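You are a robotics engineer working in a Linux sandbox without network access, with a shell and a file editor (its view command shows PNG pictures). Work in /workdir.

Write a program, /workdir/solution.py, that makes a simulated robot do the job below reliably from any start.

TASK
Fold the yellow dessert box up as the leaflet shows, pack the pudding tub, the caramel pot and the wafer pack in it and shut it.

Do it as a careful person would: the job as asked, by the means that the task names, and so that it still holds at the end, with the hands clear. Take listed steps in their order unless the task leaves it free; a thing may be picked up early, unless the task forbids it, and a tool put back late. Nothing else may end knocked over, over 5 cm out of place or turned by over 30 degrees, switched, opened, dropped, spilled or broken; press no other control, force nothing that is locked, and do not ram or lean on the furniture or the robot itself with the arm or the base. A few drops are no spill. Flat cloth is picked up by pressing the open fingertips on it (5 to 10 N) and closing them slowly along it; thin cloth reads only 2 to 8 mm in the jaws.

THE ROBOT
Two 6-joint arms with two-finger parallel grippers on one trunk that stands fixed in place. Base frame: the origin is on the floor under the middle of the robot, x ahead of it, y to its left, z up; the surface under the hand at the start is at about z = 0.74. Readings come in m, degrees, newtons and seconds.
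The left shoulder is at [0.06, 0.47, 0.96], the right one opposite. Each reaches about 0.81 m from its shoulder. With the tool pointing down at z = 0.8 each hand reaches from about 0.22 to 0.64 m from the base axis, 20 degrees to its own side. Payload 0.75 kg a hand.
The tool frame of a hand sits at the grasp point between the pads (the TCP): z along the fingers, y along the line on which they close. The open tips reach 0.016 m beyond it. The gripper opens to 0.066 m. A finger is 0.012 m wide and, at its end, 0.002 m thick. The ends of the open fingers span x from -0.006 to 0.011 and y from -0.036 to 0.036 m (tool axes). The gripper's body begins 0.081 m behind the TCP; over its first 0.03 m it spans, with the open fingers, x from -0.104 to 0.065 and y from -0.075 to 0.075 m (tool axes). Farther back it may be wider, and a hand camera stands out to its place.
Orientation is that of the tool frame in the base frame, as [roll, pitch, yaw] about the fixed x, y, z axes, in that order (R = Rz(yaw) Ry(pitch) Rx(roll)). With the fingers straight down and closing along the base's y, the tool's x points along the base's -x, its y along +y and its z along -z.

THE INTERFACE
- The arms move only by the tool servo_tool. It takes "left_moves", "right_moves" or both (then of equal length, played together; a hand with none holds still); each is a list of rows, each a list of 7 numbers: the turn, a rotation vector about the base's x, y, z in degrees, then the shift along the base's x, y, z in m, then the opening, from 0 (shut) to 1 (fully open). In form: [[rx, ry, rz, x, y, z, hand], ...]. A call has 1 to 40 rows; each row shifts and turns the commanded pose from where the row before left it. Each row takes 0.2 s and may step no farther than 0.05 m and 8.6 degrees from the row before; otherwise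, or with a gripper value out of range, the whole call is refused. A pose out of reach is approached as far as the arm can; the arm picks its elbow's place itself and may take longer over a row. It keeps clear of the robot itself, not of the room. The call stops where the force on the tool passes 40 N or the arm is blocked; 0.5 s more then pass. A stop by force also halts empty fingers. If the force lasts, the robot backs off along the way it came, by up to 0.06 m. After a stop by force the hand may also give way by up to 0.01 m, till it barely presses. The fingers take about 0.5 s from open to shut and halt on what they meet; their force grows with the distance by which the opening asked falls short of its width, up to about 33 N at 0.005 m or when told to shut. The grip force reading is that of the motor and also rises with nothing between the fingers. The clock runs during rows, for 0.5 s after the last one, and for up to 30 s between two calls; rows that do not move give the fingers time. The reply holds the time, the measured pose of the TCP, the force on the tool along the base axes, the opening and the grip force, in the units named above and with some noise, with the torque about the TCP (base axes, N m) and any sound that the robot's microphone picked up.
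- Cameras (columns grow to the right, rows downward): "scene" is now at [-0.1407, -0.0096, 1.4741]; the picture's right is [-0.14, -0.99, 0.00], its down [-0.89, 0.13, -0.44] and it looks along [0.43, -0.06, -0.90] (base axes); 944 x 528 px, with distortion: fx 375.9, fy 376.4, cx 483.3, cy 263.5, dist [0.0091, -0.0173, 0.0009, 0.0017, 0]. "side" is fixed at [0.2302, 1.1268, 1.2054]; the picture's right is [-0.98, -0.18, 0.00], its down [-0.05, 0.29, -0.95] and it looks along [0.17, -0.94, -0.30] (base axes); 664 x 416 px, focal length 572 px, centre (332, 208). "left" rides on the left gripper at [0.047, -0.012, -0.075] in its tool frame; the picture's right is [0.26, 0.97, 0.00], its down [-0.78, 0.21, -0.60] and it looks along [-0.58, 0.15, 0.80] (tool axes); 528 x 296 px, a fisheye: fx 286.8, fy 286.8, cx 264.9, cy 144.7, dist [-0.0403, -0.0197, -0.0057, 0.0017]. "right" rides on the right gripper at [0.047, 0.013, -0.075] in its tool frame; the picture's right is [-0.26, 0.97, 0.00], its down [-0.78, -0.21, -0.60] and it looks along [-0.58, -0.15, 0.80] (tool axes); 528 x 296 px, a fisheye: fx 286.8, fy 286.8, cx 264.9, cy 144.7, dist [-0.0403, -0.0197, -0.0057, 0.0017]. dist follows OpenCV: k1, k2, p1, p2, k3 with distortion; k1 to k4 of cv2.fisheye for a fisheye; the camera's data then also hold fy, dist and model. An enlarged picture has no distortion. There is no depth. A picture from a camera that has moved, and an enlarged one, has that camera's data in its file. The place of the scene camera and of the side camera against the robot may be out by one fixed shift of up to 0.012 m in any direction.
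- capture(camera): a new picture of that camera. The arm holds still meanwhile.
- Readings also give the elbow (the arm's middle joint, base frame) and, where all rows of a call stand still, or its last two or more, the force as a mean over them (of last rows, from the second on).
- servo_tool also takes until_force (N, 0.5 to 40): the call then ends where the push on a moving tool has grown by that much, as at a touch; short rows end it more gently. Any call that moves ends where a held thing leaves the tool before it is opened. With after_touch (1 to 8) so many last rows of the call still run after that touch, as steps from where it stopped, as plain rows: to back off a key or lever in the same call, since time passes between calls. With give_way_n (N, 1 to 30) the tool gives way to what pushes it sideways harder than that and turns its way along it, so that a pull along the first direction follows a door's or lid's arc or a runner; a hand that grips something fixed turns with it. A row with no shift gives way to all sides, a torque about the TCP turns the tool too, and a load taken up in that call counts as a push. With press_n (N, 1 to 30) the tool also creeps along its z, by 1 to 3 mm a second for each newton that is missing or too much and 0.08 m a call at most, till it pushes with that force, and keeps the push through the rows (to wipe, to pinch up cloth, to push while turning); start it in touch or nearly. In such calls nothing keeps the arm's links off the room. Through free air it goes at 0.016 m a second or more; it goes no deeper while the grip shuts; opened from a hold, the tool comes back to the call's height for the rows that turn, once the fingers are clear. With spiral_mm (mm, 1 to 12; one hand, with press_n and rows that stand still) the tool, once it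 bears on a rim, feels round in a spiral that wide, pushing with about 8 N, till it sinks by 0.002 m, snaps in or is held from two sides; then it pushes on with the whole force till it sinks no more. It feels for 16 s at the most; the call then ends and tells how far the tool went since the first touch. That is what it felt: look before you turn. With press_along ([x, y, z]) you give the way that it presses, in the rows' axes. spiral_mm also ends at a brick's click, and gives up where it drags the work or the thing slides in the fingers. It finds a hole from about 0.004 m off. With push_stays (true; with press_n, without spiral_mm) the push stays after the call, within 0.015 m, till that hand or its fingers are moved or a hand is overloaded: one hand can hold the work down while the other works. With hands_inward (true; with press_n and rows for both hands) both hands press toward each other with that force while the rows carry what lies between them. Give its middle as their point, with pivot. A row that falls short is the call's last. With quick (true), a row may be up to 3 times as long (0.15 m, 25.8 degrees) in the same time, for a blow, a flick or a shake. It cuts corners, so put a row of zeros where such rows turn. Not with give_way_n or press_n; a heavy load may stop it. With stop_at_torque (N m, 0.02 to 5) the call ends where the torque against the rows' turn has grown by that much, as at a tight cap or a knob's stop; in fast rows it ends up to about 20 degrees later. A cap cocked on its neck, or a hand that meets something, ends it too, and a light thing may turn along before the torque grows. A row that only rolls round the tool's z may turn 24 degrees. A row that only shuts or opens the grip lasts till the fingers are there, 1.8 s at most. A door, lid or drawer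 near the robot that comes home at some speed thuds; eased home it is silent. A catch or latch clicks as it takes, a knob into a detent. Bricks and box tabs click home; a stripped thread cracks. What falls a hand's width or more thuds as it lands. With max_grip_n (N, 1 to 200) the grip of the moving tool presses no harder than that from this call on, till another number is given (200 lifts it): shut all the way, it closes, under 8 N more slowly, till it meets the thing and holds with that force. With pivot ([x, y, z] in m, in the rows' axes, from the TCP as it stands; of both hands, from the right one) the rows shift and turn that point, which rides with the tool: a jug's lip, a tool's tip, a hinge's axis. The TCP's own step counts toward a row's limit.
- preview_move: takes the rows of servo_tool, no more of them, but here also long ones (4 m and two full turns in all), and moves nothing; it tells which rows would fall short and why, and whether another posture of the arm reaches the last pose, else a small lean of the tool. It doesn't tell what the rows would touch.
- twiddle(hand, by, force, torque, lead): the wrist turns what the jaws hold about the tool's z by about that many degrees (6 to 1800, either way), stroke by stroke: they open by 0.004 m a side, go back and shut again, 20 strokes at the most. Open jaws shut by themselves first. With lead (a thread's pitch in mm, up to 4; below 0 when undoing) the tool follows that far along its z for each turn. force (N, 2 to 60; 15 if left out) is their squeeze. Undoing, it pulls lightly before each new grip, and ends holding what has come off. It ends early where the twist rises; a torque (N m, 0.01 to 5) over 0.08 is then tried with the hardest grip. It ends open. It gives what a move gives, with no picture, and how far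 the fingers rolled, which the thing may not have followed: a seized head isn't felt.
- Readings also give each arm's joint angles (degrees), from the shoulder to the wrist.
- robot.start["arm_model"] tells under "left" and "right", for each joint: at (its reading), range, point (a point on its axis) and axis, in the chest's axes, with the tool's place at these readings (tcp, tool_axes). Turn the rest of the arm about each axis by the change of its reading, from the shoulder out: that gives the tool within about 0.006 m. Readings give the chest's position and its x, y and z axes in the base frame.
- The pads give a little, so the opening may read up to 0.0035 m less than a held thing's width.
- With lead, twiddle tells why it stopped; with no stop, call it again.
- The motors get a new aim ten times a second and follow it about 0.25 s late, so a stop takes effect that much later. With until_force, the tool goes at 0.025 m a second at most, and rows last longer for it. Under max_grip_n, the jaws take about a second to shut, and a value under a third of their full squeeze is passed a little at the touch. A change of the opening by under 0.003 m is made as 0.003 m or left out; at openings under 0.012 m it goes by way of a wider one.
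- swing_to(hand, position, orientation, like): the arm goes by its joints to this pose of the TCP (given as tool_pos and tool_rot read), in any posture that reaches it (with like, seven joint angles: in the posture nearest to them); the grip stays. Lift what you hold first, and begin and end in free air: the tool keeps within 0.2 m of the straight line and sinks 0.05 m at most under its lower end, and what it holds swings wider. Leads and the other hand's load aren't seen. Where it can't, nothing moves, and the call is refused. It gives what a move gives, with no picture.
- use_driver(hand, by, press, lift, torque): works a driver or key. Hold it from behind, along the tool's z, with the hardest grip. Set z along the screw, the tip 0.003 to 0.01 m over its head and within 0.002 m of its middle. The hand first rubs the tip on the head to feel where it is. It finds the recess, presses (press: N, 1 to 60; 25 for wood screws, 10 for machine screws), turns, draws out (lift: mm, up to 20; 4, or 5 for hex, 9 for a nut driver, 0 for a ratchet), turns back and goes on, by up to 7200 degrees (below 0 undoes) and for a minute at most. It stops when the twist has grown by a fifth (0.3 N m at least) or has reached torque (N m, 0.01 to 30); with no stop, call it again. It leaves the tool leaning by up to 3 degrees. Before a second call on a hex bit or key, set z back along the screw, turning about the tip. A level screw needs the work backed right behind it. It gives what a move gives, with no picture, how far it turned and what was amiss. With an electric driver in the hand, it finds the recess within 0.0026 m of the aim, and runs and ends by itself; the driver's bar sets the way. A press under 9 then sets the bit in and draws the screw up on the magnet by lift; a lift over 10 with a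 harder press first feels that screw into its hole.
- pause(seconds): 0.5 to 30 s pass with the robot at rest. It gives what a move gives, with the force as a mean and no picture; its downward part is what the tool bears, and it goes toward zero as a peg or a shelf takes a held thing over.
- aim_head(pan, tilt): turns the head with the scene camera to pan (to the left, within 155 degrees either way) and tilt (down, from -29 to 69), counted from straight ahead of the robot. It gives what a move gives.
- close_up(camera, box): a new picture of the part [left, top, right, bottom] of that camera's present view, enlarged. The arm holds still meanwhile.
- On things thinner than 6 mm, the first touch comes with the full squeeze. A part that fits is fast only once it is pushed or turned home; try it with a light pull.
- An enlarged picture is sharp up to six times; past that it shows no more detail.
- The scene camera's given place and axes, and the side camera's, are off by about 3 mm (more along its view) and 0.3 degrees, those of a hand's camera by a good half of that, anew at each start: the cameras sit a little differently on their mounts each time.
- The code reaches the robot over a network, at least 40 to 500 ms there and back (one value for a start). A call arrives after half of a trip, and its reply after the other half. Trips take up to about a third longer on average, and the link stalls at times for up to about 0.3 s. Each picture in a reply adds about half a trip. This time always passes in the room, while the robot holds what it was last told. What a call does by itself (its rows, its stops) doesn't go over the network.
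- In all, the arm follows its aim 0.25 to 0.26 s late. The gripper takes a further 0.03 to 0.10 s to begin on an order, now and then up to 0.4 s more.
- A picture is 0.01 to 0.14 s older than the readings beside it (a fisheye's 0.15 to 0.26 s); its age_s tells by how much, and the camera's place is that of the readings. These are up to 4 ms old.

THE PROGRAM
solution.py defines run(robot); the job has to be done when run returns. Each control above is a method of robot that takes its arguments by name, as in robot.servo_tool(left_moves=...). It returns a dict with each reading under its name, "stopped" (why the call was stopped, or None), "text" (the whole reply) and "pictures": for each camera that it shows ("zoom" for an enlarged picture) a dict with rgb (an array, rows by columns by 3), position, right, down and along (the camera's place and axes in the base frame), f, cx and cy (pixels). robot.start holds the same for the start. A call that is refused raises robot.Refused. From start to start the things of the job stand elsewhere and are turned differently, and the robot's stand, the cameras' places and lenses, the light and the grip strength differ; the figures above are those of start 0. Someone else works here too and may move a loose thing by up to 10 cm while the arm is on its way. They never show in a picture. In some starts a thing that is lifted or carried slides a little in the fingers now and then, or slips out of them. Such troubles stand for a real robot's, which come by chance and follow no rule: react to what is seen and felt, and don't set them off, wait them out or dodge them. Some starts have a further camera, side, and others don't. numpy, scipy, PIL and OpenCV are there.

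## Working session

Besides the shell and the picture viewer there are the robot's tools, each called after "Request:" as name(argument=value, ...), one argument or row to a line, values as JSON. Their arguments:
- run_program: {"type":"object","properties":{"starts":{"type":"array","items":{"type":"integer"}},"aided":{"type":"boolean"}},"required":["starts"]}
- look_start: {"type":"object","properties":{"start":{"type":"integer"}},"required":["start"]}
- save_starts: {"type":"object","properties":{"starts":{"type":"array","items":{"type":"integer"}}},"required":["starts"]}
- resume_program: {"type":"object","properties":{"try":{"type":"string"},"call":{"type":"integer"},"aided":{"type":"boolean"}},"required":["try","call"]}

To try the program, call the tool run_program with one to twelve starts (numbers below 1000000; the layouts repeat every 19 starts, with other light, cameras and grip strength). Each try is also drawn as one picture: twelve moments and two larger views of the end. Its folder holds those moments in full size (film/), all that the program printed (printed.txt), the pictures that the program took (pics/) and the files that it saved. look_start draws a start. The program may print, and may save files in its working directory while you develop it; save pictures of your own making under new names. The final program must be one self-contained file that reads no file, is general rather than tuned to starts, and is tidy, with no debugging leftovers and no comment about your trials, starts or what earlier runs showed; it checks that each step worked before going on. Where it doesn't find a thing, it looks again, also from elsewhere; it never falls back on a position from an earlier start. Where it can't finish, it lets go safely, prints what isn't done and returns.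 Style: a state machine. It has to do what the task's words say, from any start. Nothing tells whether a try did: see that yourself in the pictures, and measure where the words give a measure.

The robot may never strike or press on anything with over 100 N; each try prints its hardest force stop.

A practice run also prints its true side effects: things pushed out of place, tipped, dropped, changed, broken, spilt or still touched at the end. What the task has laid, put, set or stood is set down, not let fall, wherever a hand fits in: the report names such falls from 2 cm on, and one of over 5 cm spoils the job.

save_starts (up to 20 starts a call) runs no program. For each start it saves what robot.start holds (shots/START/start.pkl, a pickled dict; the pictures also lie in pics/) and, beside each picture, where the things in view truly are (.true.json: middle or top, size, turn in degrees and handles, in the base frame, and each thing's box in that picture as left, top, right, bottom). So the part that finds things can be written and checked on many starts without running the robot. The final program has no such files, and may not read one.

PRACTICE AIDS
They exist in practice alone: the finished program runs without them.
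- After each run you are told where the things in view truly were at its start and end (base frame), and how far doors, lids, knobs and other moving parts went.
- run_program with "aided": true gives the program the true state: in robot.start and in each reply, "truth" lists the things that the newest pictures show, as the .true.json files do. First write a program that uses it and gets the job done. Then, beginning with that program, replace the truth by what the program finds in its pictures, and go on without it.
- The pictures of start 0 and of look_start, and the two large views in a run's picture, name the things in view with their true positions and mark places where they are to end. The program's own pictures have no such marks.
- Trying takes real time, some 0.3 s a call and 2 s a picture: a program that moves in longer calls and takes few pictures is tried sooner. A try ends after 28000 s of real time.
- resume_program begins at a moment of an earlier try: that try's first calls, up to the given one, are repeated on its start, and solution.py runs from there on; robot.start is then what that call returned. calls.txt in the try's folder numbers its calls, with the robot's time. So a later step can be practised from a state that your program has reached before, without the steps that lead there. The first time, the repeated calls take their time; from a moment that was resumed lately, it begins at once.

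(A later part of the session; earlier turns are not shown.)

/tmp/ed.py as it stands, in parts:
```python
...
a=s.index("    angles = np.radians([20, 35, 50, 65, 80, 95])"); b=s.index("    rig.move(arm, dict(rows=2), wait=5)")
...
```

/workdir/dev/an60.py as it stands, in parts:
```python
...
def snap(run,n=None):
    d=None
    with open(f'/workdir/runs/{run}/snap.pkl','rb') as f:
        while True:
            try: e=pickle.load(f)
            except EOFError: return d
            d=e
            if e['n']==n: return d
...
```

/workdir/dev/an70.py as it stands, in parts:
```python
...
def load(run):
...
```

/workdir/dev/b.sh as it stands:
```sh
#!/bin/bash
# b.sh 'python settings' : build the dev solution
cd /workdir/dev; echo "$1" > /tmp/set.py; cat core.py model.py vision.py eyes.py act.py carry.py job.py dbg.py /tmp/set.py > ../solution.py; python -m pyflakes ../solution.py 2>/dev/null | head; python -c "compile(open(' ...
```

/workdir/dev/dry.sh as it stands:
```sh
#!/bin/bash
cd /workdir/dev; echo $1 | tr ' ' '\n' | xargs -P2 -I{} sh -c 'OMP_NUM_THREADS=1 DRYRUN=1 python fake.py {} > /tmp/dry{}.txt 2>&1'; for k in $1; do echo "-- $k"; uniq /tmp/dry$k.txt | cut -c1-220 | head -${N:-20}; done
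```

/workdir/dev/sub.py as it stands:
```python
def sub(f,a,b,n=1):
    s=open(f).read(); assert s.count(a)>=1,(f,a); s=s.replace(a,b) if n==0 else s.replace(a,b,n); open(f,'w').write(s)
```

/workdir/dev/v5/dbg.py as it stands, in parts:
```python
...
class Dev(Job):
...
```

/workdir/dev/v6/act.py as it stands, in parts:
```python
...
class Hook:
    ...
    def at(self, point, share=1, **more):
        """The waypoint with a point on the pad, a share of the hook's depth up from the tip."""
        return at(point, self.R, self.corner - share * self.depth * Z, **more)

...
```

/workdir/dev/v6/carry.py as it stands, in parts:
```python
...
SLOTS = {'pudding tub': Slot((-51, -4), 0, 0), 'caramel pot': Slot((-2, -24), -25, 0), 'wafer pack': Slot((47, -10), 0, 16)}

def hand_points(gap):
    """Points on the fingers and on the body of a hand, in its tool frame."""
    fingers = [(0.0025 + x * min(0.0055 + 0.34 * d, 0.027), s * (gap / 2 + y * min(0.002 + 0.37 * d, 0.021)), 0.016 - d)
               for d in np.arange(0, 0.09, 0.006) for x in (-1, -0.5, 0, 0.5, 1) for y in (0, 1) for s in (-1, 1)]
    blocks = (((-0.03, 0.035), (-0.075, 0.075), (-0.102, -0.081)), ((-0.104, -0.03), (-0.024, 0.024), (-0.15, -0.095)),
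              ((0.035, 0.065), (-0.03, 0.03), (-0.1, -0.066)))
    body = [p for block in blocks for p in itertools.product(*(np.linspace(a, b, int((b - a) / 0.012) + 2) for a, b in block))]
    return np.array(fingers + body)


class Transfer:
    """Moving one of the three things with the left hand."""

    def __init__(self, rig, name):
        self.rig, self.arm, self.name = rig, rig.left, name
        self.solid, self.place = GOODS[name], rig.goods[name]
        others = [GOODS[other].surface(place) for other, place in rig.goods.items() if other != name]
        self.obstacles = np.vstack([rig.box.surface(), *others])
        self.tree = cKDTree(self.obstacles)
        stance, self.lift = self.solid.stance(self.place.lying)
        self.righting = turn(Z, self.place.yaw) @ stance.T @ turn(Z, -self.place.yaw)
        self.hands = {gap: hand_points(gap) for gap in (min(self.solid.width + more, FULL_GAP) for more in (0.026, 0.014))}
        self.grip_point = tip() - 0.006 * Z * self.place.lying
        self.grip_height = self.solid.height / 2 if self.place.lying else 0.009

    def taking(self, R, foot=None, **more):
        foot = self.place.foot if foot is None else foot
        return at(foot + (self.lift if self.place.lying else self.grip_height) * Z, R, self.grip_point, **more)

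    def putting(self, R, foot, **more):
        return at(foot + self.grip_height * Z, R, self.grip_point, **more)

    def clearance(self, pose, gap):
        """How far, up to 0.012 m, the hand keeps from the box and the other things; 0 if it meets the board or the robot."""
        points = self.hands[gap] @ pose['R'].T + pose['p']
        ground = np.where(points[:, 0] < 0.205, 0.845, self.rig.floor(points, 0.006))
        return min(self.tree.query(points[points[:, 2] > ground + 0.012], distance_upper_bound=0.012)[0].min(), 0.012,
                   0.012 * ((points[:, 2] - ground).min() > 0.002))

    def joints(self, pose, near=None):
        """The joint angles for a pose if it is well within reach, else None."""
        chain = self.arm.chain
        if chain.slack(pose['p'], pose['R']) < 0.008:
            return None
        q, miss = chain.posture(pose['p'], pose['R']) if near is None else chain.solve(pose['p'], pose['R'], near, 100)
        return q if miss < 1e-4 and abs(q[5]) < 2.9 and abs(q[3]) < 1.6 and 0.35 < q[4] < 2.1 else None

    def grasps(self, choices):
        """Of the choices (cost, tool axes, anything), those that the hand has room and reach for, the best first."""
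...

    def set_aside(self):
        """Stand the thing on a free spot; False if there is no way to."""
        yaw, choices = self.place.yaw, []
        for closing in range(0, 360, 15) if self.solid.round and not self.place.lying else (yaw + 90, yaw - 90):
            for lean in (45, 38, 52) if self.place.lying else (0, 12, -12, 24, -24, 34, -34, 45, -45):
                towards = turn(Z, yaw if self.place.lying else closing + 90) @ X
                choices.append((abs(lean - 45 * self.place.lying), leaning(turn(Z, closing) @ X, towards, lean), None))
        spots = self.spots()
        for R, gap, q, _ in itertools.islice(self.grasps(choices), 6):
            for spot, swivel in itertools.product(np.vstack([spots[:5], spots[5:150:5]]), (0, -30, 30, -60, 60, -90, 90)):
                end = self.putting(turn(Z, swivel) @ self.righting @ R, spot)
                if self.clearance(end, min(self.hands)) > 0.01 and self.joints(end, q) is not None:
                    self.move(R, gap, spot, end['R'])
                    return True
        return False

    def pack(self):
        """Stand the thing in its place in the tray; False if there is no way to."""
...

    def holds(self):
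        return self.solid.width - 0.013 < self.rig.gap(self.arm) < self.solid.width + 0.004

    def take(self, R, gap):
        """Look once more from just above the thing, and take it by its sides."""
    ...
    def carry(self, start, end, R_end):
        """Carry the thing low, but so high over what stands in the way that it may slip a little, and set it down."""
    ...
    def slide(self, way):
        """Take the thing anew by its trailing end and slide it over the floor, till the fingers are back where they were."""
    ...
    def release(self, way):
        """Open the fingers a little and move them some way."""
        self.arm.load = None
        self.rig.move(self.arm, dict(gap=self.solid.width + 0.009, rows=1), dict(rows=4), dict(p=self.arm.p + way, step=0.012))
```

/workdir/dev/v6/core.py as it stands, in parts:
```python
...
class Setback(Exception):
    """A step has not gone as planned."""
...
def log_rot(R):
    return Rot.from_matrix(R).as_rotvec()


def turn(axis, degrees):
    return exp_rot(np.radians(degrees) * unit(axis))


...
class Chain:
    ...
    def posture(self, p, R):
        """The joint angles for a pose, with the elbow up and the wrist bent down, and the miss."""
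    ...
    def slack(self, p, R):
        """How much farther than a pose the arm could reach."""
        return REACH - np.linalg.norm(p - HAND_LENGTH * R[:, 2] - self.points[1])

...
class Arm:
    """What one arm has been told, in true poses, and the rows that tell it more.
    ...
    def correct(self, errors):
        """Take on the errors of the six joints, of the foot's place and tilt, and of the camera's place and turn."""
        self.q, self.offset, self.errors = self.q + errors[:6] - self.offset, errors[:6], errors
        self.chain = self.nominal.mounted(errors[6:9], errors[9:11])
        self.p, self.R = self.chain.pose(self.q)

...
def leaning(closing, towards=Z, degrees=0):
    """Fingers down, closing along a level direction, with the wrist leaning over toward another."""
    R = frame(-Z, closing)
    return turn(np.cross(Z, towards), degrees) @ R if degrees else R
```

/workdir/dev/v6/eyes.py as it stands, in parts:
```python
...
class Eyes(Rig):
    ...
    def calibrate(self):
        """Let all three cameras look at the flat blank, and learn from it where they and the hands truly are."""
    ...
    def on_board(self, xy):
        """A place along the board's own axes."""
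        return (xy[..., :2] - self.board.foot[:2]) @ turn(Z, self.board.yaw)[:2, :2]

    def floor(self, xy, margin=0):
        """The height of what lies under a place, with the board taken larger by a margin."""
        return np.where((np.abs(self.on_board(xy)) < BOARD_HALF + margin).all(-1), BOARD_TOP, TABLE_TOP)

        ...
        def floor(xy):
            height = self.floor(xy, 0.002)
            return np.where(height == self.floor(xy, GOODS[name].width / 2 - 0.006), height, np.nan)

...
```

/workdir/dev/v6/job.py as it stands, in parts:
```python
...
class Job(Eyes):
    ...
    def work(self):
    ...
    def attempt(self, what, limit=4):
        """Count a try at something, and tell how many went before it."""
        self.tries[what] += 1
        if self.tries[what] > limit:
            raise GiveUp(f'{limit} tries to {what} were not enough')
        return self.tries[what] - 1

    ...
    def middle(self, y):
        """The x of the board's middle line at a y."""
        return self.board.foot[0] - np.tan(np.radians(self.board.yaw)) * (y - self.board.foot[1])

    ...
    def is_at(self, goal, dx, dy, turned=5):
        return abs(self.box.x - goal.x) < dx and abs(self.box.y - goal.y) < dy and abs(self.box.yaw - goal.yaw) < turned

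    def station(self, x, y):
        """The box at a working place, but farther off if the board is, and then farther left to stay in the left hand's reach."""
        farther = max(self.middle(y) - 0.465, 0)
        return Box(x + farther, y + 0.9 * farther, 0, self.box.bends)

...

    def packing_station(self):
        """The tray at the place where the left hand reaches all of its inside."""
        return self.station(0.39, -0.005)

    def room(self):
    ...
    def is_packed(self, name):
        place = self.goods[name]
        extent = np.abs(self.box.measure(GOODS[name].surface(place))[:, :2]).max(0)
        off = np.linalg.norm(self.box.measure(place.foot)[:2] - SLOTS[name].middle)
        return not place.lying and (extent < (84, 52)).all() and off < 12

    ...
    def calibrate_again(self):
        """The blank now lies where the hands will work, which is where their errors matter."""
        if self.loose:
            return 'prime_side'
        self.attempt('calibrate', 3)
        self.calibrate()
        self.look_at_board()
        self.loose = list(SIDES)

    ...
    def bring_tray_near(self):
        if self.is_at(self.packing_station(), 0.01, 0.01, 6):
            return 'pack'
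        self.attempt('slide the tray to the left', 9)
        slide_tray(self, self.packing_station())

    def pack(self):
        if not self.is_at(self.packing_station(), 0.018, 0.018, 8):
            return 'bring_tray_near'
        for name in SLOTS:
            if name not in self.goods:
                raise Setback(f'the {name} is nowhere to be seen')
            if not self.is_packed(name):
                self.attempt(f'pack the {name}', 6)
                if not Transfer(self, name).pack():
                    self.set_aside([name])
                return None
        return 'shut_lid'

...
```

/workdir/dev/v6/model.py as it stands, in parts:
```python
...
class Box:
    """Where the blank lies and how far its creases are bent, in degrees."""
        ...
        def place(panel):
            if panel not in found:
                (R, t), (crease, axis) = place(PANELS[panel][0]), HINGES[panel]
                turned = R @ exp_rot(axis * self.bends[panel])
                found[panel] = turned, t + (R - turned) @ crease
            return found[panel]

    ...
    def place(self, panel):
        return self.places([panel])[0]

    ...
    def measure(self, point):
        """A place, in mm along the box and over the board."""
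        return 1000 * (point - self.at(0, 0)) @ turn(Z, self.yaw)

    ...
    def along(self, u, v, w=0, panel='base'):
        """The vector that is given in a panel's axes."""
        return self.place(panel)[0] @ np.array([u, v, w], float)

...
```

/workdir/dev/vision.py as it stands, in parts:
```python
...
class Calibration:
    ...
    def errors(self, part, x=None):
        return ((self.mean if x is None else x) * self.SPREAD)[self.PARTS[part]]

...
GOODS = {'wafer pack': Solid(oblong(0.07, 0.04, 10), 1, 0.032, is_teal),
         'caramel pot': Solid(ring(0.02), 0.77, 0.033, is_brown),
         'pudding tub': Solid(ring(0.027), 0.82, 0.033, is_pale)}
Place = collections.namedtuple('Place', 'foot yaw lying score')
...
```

```bash
cd /workdir/dev; PYTHONPATH=. python - <<'E'
from sub import sub
sub('job.py','''        """The blank now lies where the hands will work, which is where their errors matter."""
        if self.loose:
            return 'prime_side'
        self.attempt('calibrate', 3)
        self.calibrate()
''','''        """The blank now lies where the hands will work, which is where their errors matter most.
        If that fails twice, the first calibration stands."""
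        if self.loose:
            return 'prime_side'
        if self.attempt('calibrate') < 2:
            self.calibrate()
''')
E
ls ../runs/089*/snap.pkl; cat > an72.py <<'E'
import pickle,sys,numpy as np,cv2,time
exec(''.join(open(f).read() for f in 'core.py model.py vision.py eyes.py act.py carry.py job.py'.split()))
np.set_printoptions(precision=3,suppress=True,linewidth=200)
def obj(c,d): o=c.__new__(c); o.__dict__.update(d); return o
def snaps(run):
    with open(f'/workdir/runs/{run}/snap.pkl','rb') as f:
        while True:
            try: yield pickle.load(f)
            except EOFError: return
def rig_of(d):
    s=obj(Job,d); s.box=Box(**d['box']); s.board=Place(*d['board']); s.goods={k:Place(*v) for k,v in d['goods'].items()}
    for h in('left','right'): a=obj(Arm,d[h]); a.chain=obj(Chain,a.chain); a.nominal=obj(Chain,a.nominal); setattr(s,h,a)
    return s
def _move(t,R,gap,foot,R_end,slide=None):
    t.rig.goods[t.name]=t.place._replace(foot=foot,lying=False,yaw=t.place.yaw+np.degrees(log_rot(R_end@R.T)[2]))
Transfer.move=_move
if __name__=='__main__':
    d=[d for d in snaps('089_start143') if d['state']=='pack'][0]; s=rig_of(d); print(s.box.x,s.box.y,s.board,s.table_end,s.goods)
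    for name in 'wafer pack','pudding tub':
      print(name)
      for x in np.arange(.27,.62,.03):
        row=[]
        for y in np.arange(.14,.45,.05):
            c=''
            for yaw in (range(0,180,22) if name[0]=='w' else [0]):
                s.goods={name:Place(np.array([x,y,float(s.floor(np.array([x,y])))]),yaw,False,1)}
                c+='#' if Transfer(s,name).pack() else '.'
            row.append(c)
        print(f'{x:.2f}',' '.join(row))
E
python an72.py 2>&1 | tail -40
```

```text
../runs/089_start143/snap.pkl
../runs/089_start146/snap.pkl
../runs/089_start151/snap.pkl
0.3907 -0.007 Place(foot=array([ 0.424, -0.172,  0.74 ]), yaw=np.float64(0.8999999999999999), lying=False, score=np.float64(0.8184159915010311)) 0.6050000000000002 {'wafer pack': Place(foot=array([0.461, 0.29 , 0.74 ]), yaw=np.float64(132.75), lying=False, score=np.float64(0.8752704026074815)), 'caramel pot': Place(foot=array([0.56 , 0.291, 0.74 ]), yaw=np.float64(0.0), lying=False, score=np.float64(0.8797732989710785)), 'pudding tub': Place(foot=array([ 0.34 , -0.011,  0.759]), yaw=np.float64(-4.932943620235194e-22), lying=False, score=np.float64(0.8438483187914435))}
wafer pack
0.27 ######### ######### ......... ###...### ###...### ###...### ###...###
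0.30 ######### ######### ......... #####.### #####.### #####.### #########
0.33 ######### ######### ......... ######### ######### ######### #########
0.36 ######### ######### ......... ######### ######### ######### #########
0.39 ######### ######### ......... ######### ######### ######### #########
0.42 ######### ######### ......... ######### ######### ######### #########
0.45 ######### ######### ......... ######### ######### ######### #########
0.48 ######### ######### ......... ######### ######### ######### #########
0.51 .######.. ######### ......... ######### ######### ######### #########
0.54 ...####.. .######.. ......... ######### ######### ######### #########
0.57 .....##.. ...####.. ...#..... ######### ######### ######### #########
0.60 ......... ......... ......... ...####.. ..######. .#######. #########
pudding tub
0.27 # # . . . . .
0.30 # # # # # # #
0.33 # # # # # # #
0.36 # # . # # # #
0.39 # # . # # # #
0.42 # # . # # # #
0.45 # # . # # # #
0.48 # # . # # # #
0.51 # # . # # # #
0.54 # # . # # # #
0.57 # # # # # # #
0.60 . # # # # # #
```

```bash
cd /workdir/dev; cat > an73.py <<'E'
from an72 import *
b=rig_of([d for d in snaps('089_start143') if d['state']=='pack'][0]).box
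s=rig_of(list(snaps('108_start203'))[-1]); s.box=Box(0.388,-0.008,0,b.bends); print(s.board,s.table_end,s.goods)
name='wafer pack'
for x in np.arange(.28,.345,.01):
    c=''
    for yaw in range(0,180,5):
        s.goods={name:Place(np.array([x,.27,.74]),yaw,False,1)}
        c+='#' if Transfer(s,name).pack() else '.'
    print(f'{x:.2f}',c)
s.goods={name:Place(np.array([.303,.27,.74]),71,False,1)}; t=Transfer(s,name)
for flip in 1,-1:
    R=leaning(s.box.along(-flip,0),s.box.along(0,1),10); qe=t.joints(t.putting(R,s.box.at(47,-10,3)))
    for sw in -19,161:
        p=t.taking(turn(Z,sw)@R); print(flip,sw,qe is not None,[t.clearance(p,g) for g in t.hands],t.arm.chain.posture(p['p'],p['R']))
E
python an73.py 2>&1 | tail -40
```

```text
Place(foot=array([ 0.452, -0.282,  0.74 ]), yaw=np.float64(0.0), lying=False, score=np.float64(0.7015525101675091)) 0.6130000000000002 {'wafer pack': Place(foot=array([0.297, 0.275, 0.74 ]), yaw=np.float64(72.75), lying=False, score=np.float64(0.8728111941017508)), 'caramel pot': Place(foot=array([0.507, 0.217, 0.74 ]), yaw=np.float64(0.0), lying=False, score=np.float64(0.8789908811082705)), 'pudding tub': Place(foot=array([0.406, 0.228, 0.74 ]), yaw=np.float64(0.0), lying=False, score=np.float64(0.7238940784943944))}
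0.28 ###################......###########
0.29 #####################....###########
0.30 ######################...###########
0.31 #######################..###########
0.32 ########################.###########
0.33 ####################################
0.34 ####################################
1 -19 True [0.012, 0.012] (array([0.541, 0.359, 2.251, 0.366, 0.513, 1.461]), np.float64(8.17513084494862e-08))
1 161 True [0.012, 0.012] (array([ 0.774,  0.407,  2.15 , -0.254,  0.665, -0.921]), np.float64(4.631818532976594e-06))
-1 -19 False [0.012, 0.012] (array([ 0.557,  0.358,  2.247,  0.36 ,  0.515, -1.659]), np.float64(6.569340858484699e-08))
-1 161 False [0.012, 0.012] (array([ 0.76 ,  0.4  ,  2.158, -0.255,  0.661,  2.207]), np.float64(5.937648021723789e-06))
```

```bash
cd /workdir/dev; cat > an73.py <<'E'
from an72 import *
b=rig_of([d for d in snaps('089_start143') if d['state']=='pack'][0]).box
for run in '108_start203','108_start206','108_start200','108_start209','089_start143':
  s=rig_of(list(snaps(run))[-1]); print(run,s.left.errors[6:9]*1000,s.packing_station().x,s.packing_station().y)
  name='wafer pack'; s.goods={name:Place(np.array([.303,.27,.74]),71,False,1)}
  for x,y in (.39,-.005),(.389,-.01),(.39,-.015),(.4,-.015),(.408,-.023):
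    s.box=Box(x,y,0,b.bends); t=Transfer(s,name); o=[]
    for flip in 1,-1:
        R=leaning(s.box.along(-flip,0),s.box.along(0,1),10); p=t.putting(R,s.box.at(47,-10,3)); o+=[round(1000*t.arm.chain.slack(p['p'],R),1),t.arm.chain.posture(p['p'],R)[0][5].round(2)]
    print('  ',x,y,*o)
E
python an73.py 2>&1 | tail -40; cat ../runs/108_start203/log.txt | cut -c1-200; ls ../runs/107_start203/pics/*left.json | tail -7 | xargs -n1 cat | cut -c1-100
```

```text
108_start203 [-12.932  -0.57    3.013] 0.39 -0.005
   0.39 -0.005 10.3 2.39 6.6 -0.74
   0.389 -0.01 7.2 2.4 3.4 -0.73
   0.39 -0.015 2.8 2.41 -1.0 -0.72
   0.4 -0.015 -3.8 2.41 -7.5 -0.72
   0.408 -0.023 -15.1 2.42 -18.8 -0.73
108_start206 [1.455 1.741 0.477] 0.39 -0.005
   0.39 -0.005 17.1 2.41 13.2 -0.72
   0.389 -0.01 13.9 2.42 10.0 -0.72
   0.39 -0.015 9.4 2.43 5.6 -0.71
   0.4 -0.015 3.0 2.42 -0.8 -0.71
   0.408 -0.023 -8.3 2.43 -12.1 -0.7
108_start200 [-4.806  1.074  0.473] 0.39 -0.005
   0.39 -0.005 13.7 2.4 9.9 -0.73
   0.389 -0.01 10.6 2.41 6.8 -0.72
   0.39 -0.015 6.1 2.42 2.3 -0.71
   0.4 -0.015 -0.3 2.41 -4.1 -0.72
   0.408 -0.023 -11.6 2.43 -15.4 -0.71
108_start209 [-2.106  2.883  1.677] 0.39 -0.005
   0.39 -0.005 14.2 2.4 10.4 -0.73
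   0.389 -0.01 11.1 2.41 7.3 -0.72
   0.39 -0.015 6.6 2.42 2.8 -0.71
   0.4 -0.015 0.2 2.42 -3.6 -0.71
   0.408 -0.023 -11.1 2.44 -14.9 -0.7
089_start143 [-6.144  0.598  0.056] 0.39 -0.005
   0.39 -0.005 13.1 2.4 9.3 -0.73
   0.389 -0.01 9.9 2.41 6.1 -0.72
   0.39 -0.015 5.5 2.42 1.7 -0.71
   0.4 -0.015 -1.0 2.41 -4.8 -0.72
   0.408 -0.023 -12.3 2.42 -16.0 -0.72
   cal bias [ 3.3 -2.3]
   board [ 452.1 -282.3] 0.0 s0.70 end 0.613 [-1.2  0. ]
[38] survey 0.453 -0.280 -0.1 
     waf(0.551,-0.002) s0.82 d[-0.2  0.4] car(0.511,0.071) s0.85 d[0.2 0.8] pud(0.405,0.111) s0.76 d[-0.2  0.4]
     hand: pud(0.408,0.110) s0.85 d[ 2.8 -0.6] moved[ 3. -1.]
[58] clear_space 0.453 -0.280 -0.1 
     pud(0.406,0.228) s0.71 d[-0.3 -0.1]
> clear space 1
     hand: car(0.513,0.071) s0.95 d[2.2 0.2] moved[ 2.  -0.6]
[78] clear_space 0.453 -0.280 -0.1 
     car(0.507,0.217) s0.88 d[ 0.3 -0.1]
> clear space 2
     hand: waf(0.553,-0.003) s0.94 d[ 1.4 -0.2] moved[ 1.6 -0.6]
[100] clear_space 0.453 -0.280 -0.1 
     waf(0.297,0.275) s0.86 d[0.3 0.8]
[109] overhang 0.412 -0.105 -4.2 
> slide the blank over the edge 1
[117] overhang 0.409 -0.078 -2.1 
END calibrate_again 154 317
{"position": [0.4407, 0.2404, 0.8901], "right": [0.1242, 0.9921, -0.0208], "down": [0.7736, -0.0837,
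```

```bash
cd /workdir/dev; cat > an73.py <<'E'
from an72 import *
b=rig_of([d for d in snaps('089_start143') if d['state']=='pack'][0]).box
for run in '108_start203','108_start206':
  s=rig_of(list(snaps(run))[-1]); print(run,s.left.errors[6:9]*1000)
  for x,y in (.39,-.005),(.389,-.01),(.39,-.015),(.4,-.015),(.408,-.023),(.418,.02),(.428,.01):
    box=s.box=Box(x,y,0,b.bends); o=[]
    for name,slot in SLOTS.items():
      s.goods={name:Place(np.array([.303,.27,.74]),71,False,1)}; t=Transfer(s,name)
      for flip in 1,-1:
        R = leaning(box.along(0, flip), box.along(-1, 0), 8) if t.solid.round else leaning(box.along(-flip, 0), box.along(0, 1), 10)
        R = turn(Z, slot.twist) @ R
        p=t.putting(R,box.at(*slot.middle,3)+box.along(0,slot.slide/1000)); o+=[f"{1000*t.arm.chain.slack(p['p'],R):.0f}({t.arm.chain.posture(p['p'],R)[0][5]:.1f})"]
    print('  ',x,y,*o)
E
python an73.py 2>&1 | tail -40; sed -n 260,420p act.py
```

```text
108_start203 [-12.932  -0.57    3.013]
   0.39 -0.005 54(1.1) 56(-2.0) 21(0.6) 25(-2.6) 22(2.4) 18(-0.8)
   0.389 -0.01 50(1.1) 52(-2.0) 17(0.6) 21(-2.5) 19(2.4) 15(-0.8)
   0.39 -0.015 45(1.1) 47(-2.0) 12(0.6) 17(-2.5) 15(2.4) 11(-0.8)
   0.4 -0.015 40(1.1) 43(-2.0) 7(0.6) 11(-2.6) 8(2.4) 4(-0.8)
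   0.408 -0.023 29(1.1) 32(-2.0) -4(0.6) 0(-2.6) -3(2.4) -7(-0.7)
   0.418 0.02 61(1.1) 64(-2.1) 25(0.5) 30(-2.6) 21(2.3) 17(-0.8)
   0.428 0.01 47(1.0) 50(-2.1) 12(0.5) 16(-2.6) 6(2.3) 3(-0.8)
108_start206 [1.455 1.741 0.477]
   0.39 -0.005 58(1.2) 60(-2.0) 26(0.6) 30(-2.5) 29(2.4) 25(-0.8)
   0.389 -0.01 54(1.2) 56(-2.0) 22(0.6) 26(-2.5) 26(2.4) 22(-0.7)
   0.39 -0.015 49(1.2) 51(-2.0) 17(0.6) 21(-2.5) 22(2.4) 18(-0.7)
   0.4 -0.015 44(1.1) 46(-2.0) 12(0.6) 16(-2.5) 15(2.4) 11(-0.7)
   0.408 -0.023 33(1.1) 36(-2.0) 1(0.6) 5(-2.5) 4(2.4) 0(-0.7)
   0.418 0.02 66(1.1) 68(-2.0) 31(0.5) 35(-2.6) 28(2.3) 25(-0.8)
   0.428 0.01 52(1.1) 55(-2.1) 17(0.5) 22(-2.6) 14(2.3) 11(-0.8)
    rig.move(rig.left, on_front_wall(goal, step=0.011), wait=2)
    rig.settle(rig.left, within=0.004, tries=1)
    rig.box = goal


def raise_back(rig):
    """Tip the tray by its front wall, hook the end of the flap, and swing the back wall up."""
    box, holder, grip = rig.box, rig.left, on_front_wall(rig.box)
    grip_front_wall(rig)
    edge, T = box.at(0, 68, 0), turn(box.along(-1, 0), 10)
    rig.move(holder, dict(p=edge + T @ (grip['p'] - edge), R=T @ grip['R'], rows=4))
    hook = Hook(rig, rig.right, 'back', box.on('flap', 15, -272) + 0.041 * Z, tilt=35, lean=0)
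    hook.catch(0.8, 0.002, depth=0.024)
    rig.move(holder, dict(grip, rows=4), dict(force=-12 * Z))
    hook.swing(96, 4)
    rig.move(hook.arm, *[dict(point, force=point['force'] / 2) for point in hook.arc[:int(0.46 * len(hook.arc)):-1]])
    hook.leave(0.03)
    box.bends.update(back=33, lid=5)


def wing_jaws(box, s, roll, out, v, gap, flip=1, slant=0, **more):
    """The waypoint with the fingers along a wing's crease, rolled round it and so far out from it."""
    c, n = np.cos(np.radians(roll)), np.sin(np.radians(roll))
    R = frame(box.along(s * c * slant, 1, n * slant, 'lid'), flip * box.along(-s * n, 0, c, 'lid'))
    return at(box.on('lid', s * (87.1 + out * c), v, out * n), R, gap=gap / 1000, **more)


def turn_wing(rig, s):
    """Turn a wing up by its faces; the lid is bent forward meanwhile, so that it stays steep."""
    box, arm, start = rig.box, rig.right, rig.box.bends['wing', s]
    rig.go(arm, wing_jaws(box, s, start, 24, -250, 60), height=0.2)
    rig.move(arm, dict(rows=2), wing_jaws(box, s, start, 23, -200, 60, step=0.015), dict(gap=0, rows=3), wait=2)
    shapes = [box.bent({'lid': lid}) for lid in np.linspace(box.bends['lid'], 44, 18)]
    rig.move(arm, *[wing_jaws(shape, s, roll, 23, -200, 0, rows=1) for shape, roll in zip(shapes, np.linspace(start, 112, 18))], wait=2)
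    rig.move(arm, wing_jaws(shapes[-1], s, 95, 28, -200, 50, rows=4), wing_jaws(shapes[-1], s, 95, 40, -290, 50))
    box.bends.update({('wing', s): 55, 'lid': 20})


def pinch_wing(rig, s, ahead):
    """Take wing and lid from outside and pinch the fold flat. The lid is pushed some degrees ahead, so that it lies on its finger."""
    box, arm = rig.box, rig.right

    def jaws(roll, *place, pushed=0, **more):
        return wing_jaws(box.bent({'back': box.bends['back'] + pushed}), s, roll, *place, -s, 0.34 * (180 - roll) / 60, **more)

    rig.go(arm, jaws(120, -18, -305, 66), height=0.2)
    rig.move(arm, dict(rows=2), jaws(120, -18, -260, 66), dict(rows=2), jaws(120, -14, -190, 66), step=0.012, wait=1)
    way = [jaws(180 - half, 33 * np.cos(np.radians(half)) - 12 + half / 9, -190, 66 * np.sin(np.radians(half)), pushed=ahead, rows=2)
           for half in np.linspace(60, 0, 11)]
    rig.move(arm, jaws(120, 6, -190, 66, pushed=ahead, rows=4), *way[:5], wait=1)
    rig.move(arm, *way[5:], wait=3)
    rig.move(arm, jaws(160, 18, -190, 28, pushed=ahead / 2, rows=3), jaws(135, 5, -190, 66, rows=4), jaws(135, -5, -300, 66), step=0.02)
    box.bends['wing', s] = 92


def fold_flap(rig, top):
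    """Take the flap by its faces and bend it beyond square. The tray is free to slide and to rock meanwhile."""
    box, arm, start = rig.box, rig.right, rig.box.bends['flap']
    heel, rock = box.at(0, -66.6), max(box.bends['back'] + box.bends['lid'] - 40, 0)

    def jaws(flap, v, gap, **more):
        shape, T = box.bent({'flap': flap}), turn(box.along(1, 0), np.interp(flap, [60, top], [0, rock]))
        R = T @ frame(shape.along(0, 1, 0, 'flap'), shape.along(0, 0, 1, 'flap'))
        return at(heel + T @ (shape.on('flap', 0, v) - heel), R, gap=gap / 1000, **more)

    rig.go(arm, jaws(start, -300, 60), height=0.2)
    rig.move(arm, jaws(start, -250, 60, step=0.015), dict(gap=0, rows=3), wait=2)
    rig.move(arm, *[jaws(flap, -250, 0, rows=1) for flap in np.linspace(start, top, 28)[1:]], wait=2)
    rig.move(arm, *[jaws(flap, -250, 0, rows=1) for flap in np.linspace(top, 62, 13)[1:]], wait=2)
    rig.move(arm, dict(gap=0.05, rows=4), jaws(62, -300, 50), step=0.015)
    box.bends['flap'] = 60


def straddle(box, lid, fv=0, fz=0, **more):
    """The waypoint with one fingertip behind the back wall and the other on the lid."""
    shape = box.bent({'back': 90, 'lid': lid})
    heel, crease, up = box.at(0, -68.3, 28), shape.on('lid', 0, -114.7, -1.5), shape.along(0, -1, 0, 'lid')
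    k = (crease - heel) @ up
    toe = crease + up * (np.sqrt(k * k + FULL_GAP ** 2 - (crease - heel) @ (crease - heel)) - k)
    return at(heel, frame(np.cross(toe - heel, box.along(1, 0)), toe - heel), tip(-1), gap=FULL_GAP, force=box.along(0, fv, fz), **more)


def raise_lid(rig):
    """Push the lid up and half over, and end astride of its crease."""
    box, arm = rig.box, rig.right

    def finger(back, lid, v, w, lean, push=0, shift=(0, 0, 0), **more):
        shape = box.bent({'back': back, 'lid': lid})
        R, force = leaning(box.along(0, 1), box.along(0, -1), lean), push * shape.along(0, 0, 1, 'lid')
        return at(shape.on('lid', 0, v, w) + box.along(*shift) / 1000, R, tip(1), gap=FULL_GAP, force=force, **more)

    back, lid = box.bends['back'], box.bends['lid']
    more = np.clip(lid - 18, 0, 30)
    rig.go(arm, finger(back, lid, -238, 0, 35, shift=(0, -55, 70)), height=0.18)
    way = [finger(back, lid, -238, 0, 35, shift=(0, -35, 10)), finger(back, lid, -238, 0, 35, shift=(0, -16, -12))]
    for t in np.linspace(0, 1, 9):
        shape = back + t * (90 - back), lid + t * (28 + more - lid)
        way.append(finger(*shape, -224 + 30 * t * t, -3 - 8 * max(np.cos(np.radians(sum(shape))), 0), 35 - 0.7 * more * t, t))
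    rig.move(arm, *way, step=0.012)
    rig.move(arm, finger(90, 28 + more, -165, -3, 34 - 0.5 * more, 1), finger(90, 28 + more, -146, -3, 36, 1), step=0.008, wait=2)
    behind = straddle(box, 36 + 0.7 * more, 1, -0.6)
    rig.move(arm, dict(behind, p=behind['p'] + box.along(0, -0.008, -0.004)), straddle(box, 48 + more / 3, 1.3, -1.4), step=0.005, wait=2)
    box.bends.update(back=90, lid=45 + more / 2)


def tuck_flap(rig):
    """Bend the flap under with both left fingertips, lower it behind the front wall and press the lid on."""
    box, arm, holder = rig.box, rig.left, rig.right
    start, flap = box.bends['lid'], box.bends['flap']

    def fingers(lid, flap, w=-1.5, push=0, **more):
        shape = box.bent({'lid': lid, 'flap': flap})
        place = shape.on('flap', 0, -264, w)
        force = push * unit(shape.on('lid', 0, -114.7) - place) - 0.15 * push * Z
        return at(place, leaning(box.along(-1, 0), box.along(0, 1), 32), tip() - 0.005 * X, gap=0.05, force=force, **more)

    rig.go(arm, fingers(start, flap, -25))
    rig.settle(arm, within=0.0015)
    rig.move(arm, fingers(start, flap, step=0.008), wait=1)
    for lid, flap, push in (52, flap + 8, 1.5), (56, flap + 22, 2.5), (59, 98, 3), (63, 113, 3.3), (70, 113, 3.3), (75.5, 111, 3.2):
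        lid = max(lid, min(start, 60))
        rig.together({arm: [fingers(lid, flap, push=push, rows=4)], holder: [straddle(box, lid - 3, 0.95 * push, rows=4)]}, wait=1)
        rig.settle(arm, holder, within=0.002, tries=2)
    rig.move(holder, straddle(box, 76, 4, -4, rows=3))
    arm.trim, holder.trim = np.zeros(6), np.zeros(6)
    away = dict(p=arm.p + box.along(0, 0.025, 0.004), force=0 * Z, rows=5)
    rig.together({arm: [away], holder: [straddle(box, 78, 0.5, -5, rows=5)]}, wait=1)
    rig.move(holder, straddle(box, 88, 0, -7, rows=5), wait=2)
    rig.move(arm, dict(p=arm.p + 0.03 * Z))
    box.bends.update(lid=90, flap=90)


def press_lid(rig, force):
    """Press the front of the lid home while the right hand leaves, and let go slowly, or it may spring up again."""
    arm = rig.left
    hold(rig, arm, 0, 42, 25, towards=(0, 1), force=force, gap=0.05, height=49)
    let_go(rig, rig.right)
    park(rig, rig.right)
    rig.move(arm, dict(force=0 * Z, rows=6), dict(rows=4), dict(p=arm.p + 0.012 * Z, rows=18))
    rig.box.bends.update(back=88, lid=93, flap=86)
```

```bash
cd /workdir/dev; PYTHONPATH=. python - <<'E'
from sub import sub
sub('carry.py','''def hand_points(gap):''','''def slot_pose(name, box, flip=1):
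    """Where a thing is set down in the tray, and the tool's axes for that."""
    slot = SLOTS[name]
    R = leaning(box.along(0, flip), box.along(-1, 0), 8) if GOODS[name].round else leaning(box.along(-flip, 0), box.along(0, 1), 10)
    return box.at(slot.middle[0], slot.middle[1] + slot.slide, 3), turn(Z, slot.twist) @ R


def hand_points(gap):''')
sub('carry.py','''    def __init__(self, rig, name):
        self.rig, self.arm, self.name = rig, rig.left, name
        self.solid, self.place = GOODS[name], rig.goods[name]
''','''    def __init__(self, rig, name, place=None):
        self.rig, self.arm, self.name = rig, rig.left, name
        self.solid, self.place = GOODS[name], place or rig.goods[name]
''')
s=open('carry.py').read()
a=s.index('    def set_aside(self):'); b=s.index('    def holds(self):')
s=s[:a]+'''    def ways_aside(self):
        """Ways to stand the thing on a free spot: the tool's axes and gap to take it with, the spot, and the axes there."""
        yaw, choices = self.place.yaw, []
        for closing in range(0, 360, 15) if self.solid.round and not self.place.lying else (yaw + 90, yaw - 90):
            for lean in (45, 38, 52) if self.place.lying else (0, 12, -12, 24, -24, 34, -34, 45, -45):
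                towards = turn(Z, yaw if self.place.lying else closing + 90) @ X
                choices.append((abs(lean - 45 * self.place.lying), leaning(turn(Z, closing) @ X, towards, lean), None))
        spots = self.spots()
        for R, gap, q, _ in itertools.islice(self.grasps(choices), 6):
            for spot, swivel in itertools.product(np.vstack([spots[:5], spots[5:150:5]]), (0, -30, 30, -60, 60, -90, 90)):
                end = self.putting(turn(Z, swivel) @ self.righting @ R, spot)
                if self.clearance(end, min(self.hands)) > 0.01 and self.joints(end, q) is not None:
                    yield R, gap, spot, end['R']

    def way_in(self, box):
        """The best such way to stand the thing in its place in a tray, or None."""
        choices = []
        for flip in 1, -1:
            foot, R = slot_pose(self.name, box, flip)
            if not self.place.lying and self.joints(self.putting(R, foot)) is not None:
                swivels = range(-90, 91, 15) if self.solid.round else [(self.place.yaw - box.yaw) % 180 + k for k in (-270, -90, 90)]
                choices += [(abs(swivel) / 10 + 3 * (flip < 0), turn(Z, swivel) @ R, R) for swivel in swivels if abs(swivel) < 150]
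        return next(((R, gap, foot, R_end) for R, gap, q, R_end in self.grasps(choices)
                     if self.joints(self.putting(R_end, foot), q) is not None), None)

    def after(self, R, _, foot, R_end):
        """How the thing stands at the end of a way."""
        return self.place._replace(foot=foot, lying=False, yaw=self.place.yaw + np.degrees(log_rot(R_end @ R.T)[2]))

    def set_aside(self):
        """Stand the thing on a free spot, at best on one from which it can be packed; False if there is no way to."""
        ways, tray = list(itertools.islice(self.ways_aside(), 60)), self.rig.packing_station()
        if ways:
            self.move(*next((way for way in ways if Transfer(self.rig, self.name, self.after(*way)).way_in(tray)), ways[0]))
        return bool(ways)

    def pack(self):
        """Stand the thing in its place in the tray; False if there is no way to."""
        if way := self.way_in(self.rig.box):
            self.move(*way, self.rig.box.along(0, -SLOTS[self.name].slide / 1000))
        return bool(way)

    def move(self, R, gap, foot, R_end, slide=0 * Z):
        """Take the thing, stand it at a place and slide it on; or put it back if the way there is barred."""
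        arm = self.arm
        self.take(R, gap)
        origin, R = self.place.foot, arm.R
        try:
            self.carry(origin, foot, R_end)
        except Setback:
            if self.holds():
                self.carry(arm.p + arm.R @ self.grip_point - self.grip_height * Z, origin, R)
            raise
        else:
            if slide.any():
                self.slide(slide)
        finally:
            self.release(-0.03 * arm.R[:, 2])
        self.rig.goods[self.name] = self.after(R, gap, foot + slide, R_end)

'''+s[b:]
open('carry.py','w').write(s)
sub('job.py','''    def packing_station(self):
        """The tray at the place where the left hand reaches all of its inside."""
        return self.station(0.39, -0.005)
''','''    def slack_in(self, tray):
        """How much farther than the places in a tray the left hand could reach."""
        return min(self.left.chain.slack(**at(foot + 0.009 * Z, R)) for foot, R in (slot_pose(name, tray) for name in SLOTS))

    def packing_station(self):
        """The tray at the place where the left hand reaches all of its inside."""
        tray = self.station(0.39, -0.005)
        return Box(tray.x, tray.y + max(0.024 - self.slack_in(tray), 0), tray.yaw, tray.bends)
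''')
sub('job.py','''        if self.is_at(self.packing_station(), 0.01, 0.01, 6):
''','''        if self.is_at(self.packing_station(), 0.01, 0.01, 6) and self.slack_in(self.box) > 0.012:
''')
sub('job.py','''        if not self.is_at(self.packing_station(), 0.018, 0.018, 8):
            return 'bring_tray_near'
        for name in SLOTS:
            if name not in self.goods:
                raise Setback(f'the {name} is nowhere to be seen')
            if not self.is_packed(name):
''','''        for name in SLOTS:
            if name not in self.goods:
                raise Setback(f'the {name} is nowhere to be seen')
            if not self.is_packed(name):
                if not self.is_at(self.packing_station(), 0.018, 0.018, 8) or self.slack_in(self.box) < 0.009:
                    return 'bring_tray_near'
''')
E
sed -i 's/t.rig.goods\[t.name\]=t.place._replace(foot=foot,lying=False,yaw=.*/t.rig.goods[t.name]=t.after(R,gap,foot+(0 if slide is None else slide),R_end)/' an72.py
cat > an74.py <<'E'
from an72 import *
b=rig_of([d for d in snaps('089_start143') if d['state']=='pack'][0]).box
rng=np.random.default_rng(int(sys.argv[1])); res=collections.Counter(); worst=0
for run in sys.argv[2:]:
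  s=rig_of(list(snaps(run))[-1]); s.box=Box(0,0,0,b.bends); st=s.packing_station(); print(run,round(st.x,4),round(st.y,4),round(s.slack_in(st),4),s.board.foot)
  for k in range(40):
    s.box=Box(st.x+rng.uniform(-.007,.007),st.y+rng.uniform(-.007,.007),rng.uniform(-4,4),b.bends); s.goods={}
    for name in SLOTS:
        while True:
            p=np.array([rng.uniform(.27,.6),rng.uniform(s.box.y+.13,.42),0]); r=GOODS[name].radius; loc=s.on_board(p)
            if s.floor(p,r+.003)!=s.floor(p,-.012) or loc[1]>s.table_end-.02: continue
            p[2]=s.floor(p)
            if all(np.linalg.norm(p-o.foot)>r+GOODS[n].radius+.004 for n,o in s.goods.items()): break
        s.goods[name]=Place(p,rng.uniform(0,180),False,1)
    start=dict(s.goods); s.tries=collections.Counter(); t0=time.time(); out='loop'
    for i in range(30):
        try:
            r=s.pack()
            if r: out=r; break
        except GiveUp as e: out='GIVEUP'; break
        except Setback as e: out='SETBACK '+str(e); break
    worst=max(worst,time.time()-t0); res[out,sum(s.tries.values())]+=1
    if out!='shut_lid' or sum(s.tries.values())>5: print('  ',out,dict(s.tries),{n[:3]:(p.foot[:2],round(p.yaw)) for n,p in start.items()})
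print(res,worst)
E
(OMP_NUM_THREADS=1 python an74.py 1 108_start203 108_start206 > /tmp/a.txt 2>&1 &  OMP_NUM_THREADS=1 python an74.py 2 108_start209 108_start200 >/tmp/b.txt 2>&1; wait); tail -30 /tmp/a.txt /tmp/b.txt
```

```text
tail: option used in invalid context -- 3
```

```bash
cat /tmp/a.txt /tmp/b.txt | cut -c1-300 | tail -50
```

```text
108_start203 0.39 -0.0019 0.0235 [ 0.452 -0.282  0.74 ]
108_start206 0.39 -0.005 0.0257 [ 0.443 -0.116  0.74 ]
Counter({('shut_lid', 3): 74, ('shut_lid', 4): 6}) 0.3257582187652588
108_start209 0.39 -0.0043 0.0239 [ 0.398 -0.026  0.74 ]
108_start200 0.39 -0.0042 0.0239 [ 0.425 -0.173  0.74 ]
Counter({('shut_lid', 3): 76, ('shut_lid', 4): 3, ('shut_lid', 5): 1}) 0.6698009967803955
```

```bash
cd /workdir/dev; cat fake.py | head -60; cat > clipset.py <<'E'
import os
_course=Arm.course; CL={}
def _c2(a,way,step,roll_step):
    R0,p0=a.R,a.p
    if roll_step==2:
      for pt in way:
        p0,R0=np.asarray(pt.get('p',p0),float),pt.get('R',R0); c=0.009-a.chain.slack(p0,R0); k=(J.state,a.name[0])
        if c>CL.get(k,(-0.008,))[0]: CL[k]=(c,J.box.measure(p0).round().astype(int).tolist())
    return _course(a,way,step,roll_step)
Arm.course=_c2
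Dev.check=lambda s,a:None
def run(robot):
    global J
    J=j=Dev(robot); f=np.array(eval(os.environ.get('FOOT','0,0,0,0')))/1000
    for a,d in (j.left,f[:2]),(j.right,f[2:]):
        e=np.zeros(17); e[6:8]=d; a.correct(e)
    j.work(); print(j.state,{k:v for k,v in j.tries.items() if v>2}); print(' '.join(f'{k[0]}/{k[1]}:{1000*v[0]:.0f}' for k,v in CL.items()))
E
./b.sh "$(cat clipset.py)"; for F in 0,0,0,0 -12,8,-12,-8; do echo "FOOT $F"; FOOT=$F N=4 ./dry.sh "3 13 18 0"; done
```

```text
"""dry run: python fake.py START [run n]"""
import sys,os,pickle,json,runpy,numpy as np
from scipy.spatial.transform import Rotation as Rot
st=int(sys.argv[1]); os.makedirs(f'/tmp/fake{st}',exist_ok=True); os.chdir(f'/tmp/fake{st}')
[os.remove(f) for f in('snap.pkl','log.txt') if os.path.exists(f)]
M=runpy.run_path('/workdir/solution.py')
class Refused(Exception): pass
class Fake:
    Refused=Refused
    def __init__(s):
        s.start=pickle.load(open(f'/workdir/shots/{st}/start.pkl','rb')); T={}; s.Refused=Refused
        for c in('scene','side','left','right'):
            T.update({t['name']:t for t in json.load(open(f'/workdir/shots/{st}/pics/000_{c}.true.json'))['things']})
        s.start['truth']=list(T.values()); s.r=dict(s.start); s.ch={h:M['Chain'](s.start,h) for h in('left','right')}
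        s.q={h:c.home.copy() for h,c in s.ch.items()}; s.cmd={h:c.pose(c.home+c.give(c.home,np.zeros(3))) for h,c in s.ch.items()}; s.t=0
        if M['RESUME']:
            s.full=s.start; s.start={k:v for k,v in s.start.items() if k not in('arm_model','pictures')}; b=M['Dev'](s)
            for a in(b.left,b.right): s.q[a.name]=a.q-a.offset; s.cmd[a.name]=a.told
    def put(s,h):
        c=s.ch[h]; s.q[h],e=c.solve(*s.cmd[h],s.q[h]); q=s.q[h]-c.give(s.q[h],np.zeros(3)); p,R=c.pose(q)
        s.r.update({h+'_tool_pos':p.tolist(),h+'_tool_rot':Rot.from_matrix(R).as_euler('xyz',degrees=True).tolist(),h+'_joint angles':np.insert(np.degrees(q),2,0).tolist()}); return e
    def rep(s,**k): return dict(s.r,**dict(dict(pictures={},text='',stopped=None),**k))
    def swing_to(s,hand,position,orientation,like):
        s.q[hand]=np.radians(np.delete(like,2)); s.cmd[hand]=(np.array(position),Rot.from_euler('xyz',orientation,degrees=True).as_matrix()); s.put(hand); return s.rep()
    def servo_tool(s,**k):
        for h in('left','right'):
            for r in k.get(h+'_moves',[]):
                m=3 if k.get('quick') else 1; assert np.linalg.norm(r[:3])<8.6*m and np.linalg.norm(r[3:6])<0.05*m and 0<=r[6]<=1,r
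                p,R=s.cmd[h]; s.cmd[h]=(p+r[3:6],Rot.from_rotvec(r[:3],degrees=True).as_matrix()@R); e=s.put(h); s.r[h+'_opening']=r[6]*.066
                if e>0.002: print('FAKE: reach',h,round(e,4),np.round(np.degrees(s.q[h])))
        return s.rep()
    def close_up(s,camera,box): return dict(pictures={'zoom':s.r['pictures']['scene']},text='',stopped=None)
    def capture(s,camera): return dict(pictures={camera:s.r['pictures'][camera]},text='',stopped=None)
    def pause(s,seconds): return s.rep()
    def aim_head(s,pan,tilt): return s.rep()
M['run'](Fake())
FOOT 0,0,0,0
-- 3
The box is folded, packed and shut.
done {}

-- 13
Traceback (most recent call last):
  File "/workdir/dev/fake.py", line 36, in <module>
    M['run'](Fake())
    ~~~~~~~~^^^^^^^^
-- 18
The box is folded, packed and shut.
done {'clear space': 3}
prime_side/l:6
-- 0
The box is folded, packed and shut.
done {}
prime_side/r:13 fold_sides/r:-8
FOOT -12,8,-12,-8
-- 3
The box is folded, packed and shut.
done {}
roll_front_wall/l:-2 pack/l:-5
-- 13
Traceback (most recent call last):
  File "/workdir/dev/fake.py", line 36, in <module>
    M['run'](Fake())
    ~~~~~~~~^^^^^^^^
-- 18
The box is folded, packed and shut.
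done {'clear space': 3}
prime_side/l:19 fold_sides/r:-7 roll_front_wall/l:-2 fold_wings/r:-8 pack/l:-2
-- 0
The box is folded, packed and shut.
done {}
clear_space/l:-5 prime_side/r:11 roll_front_wall/l:-3 pack/l:-5
```

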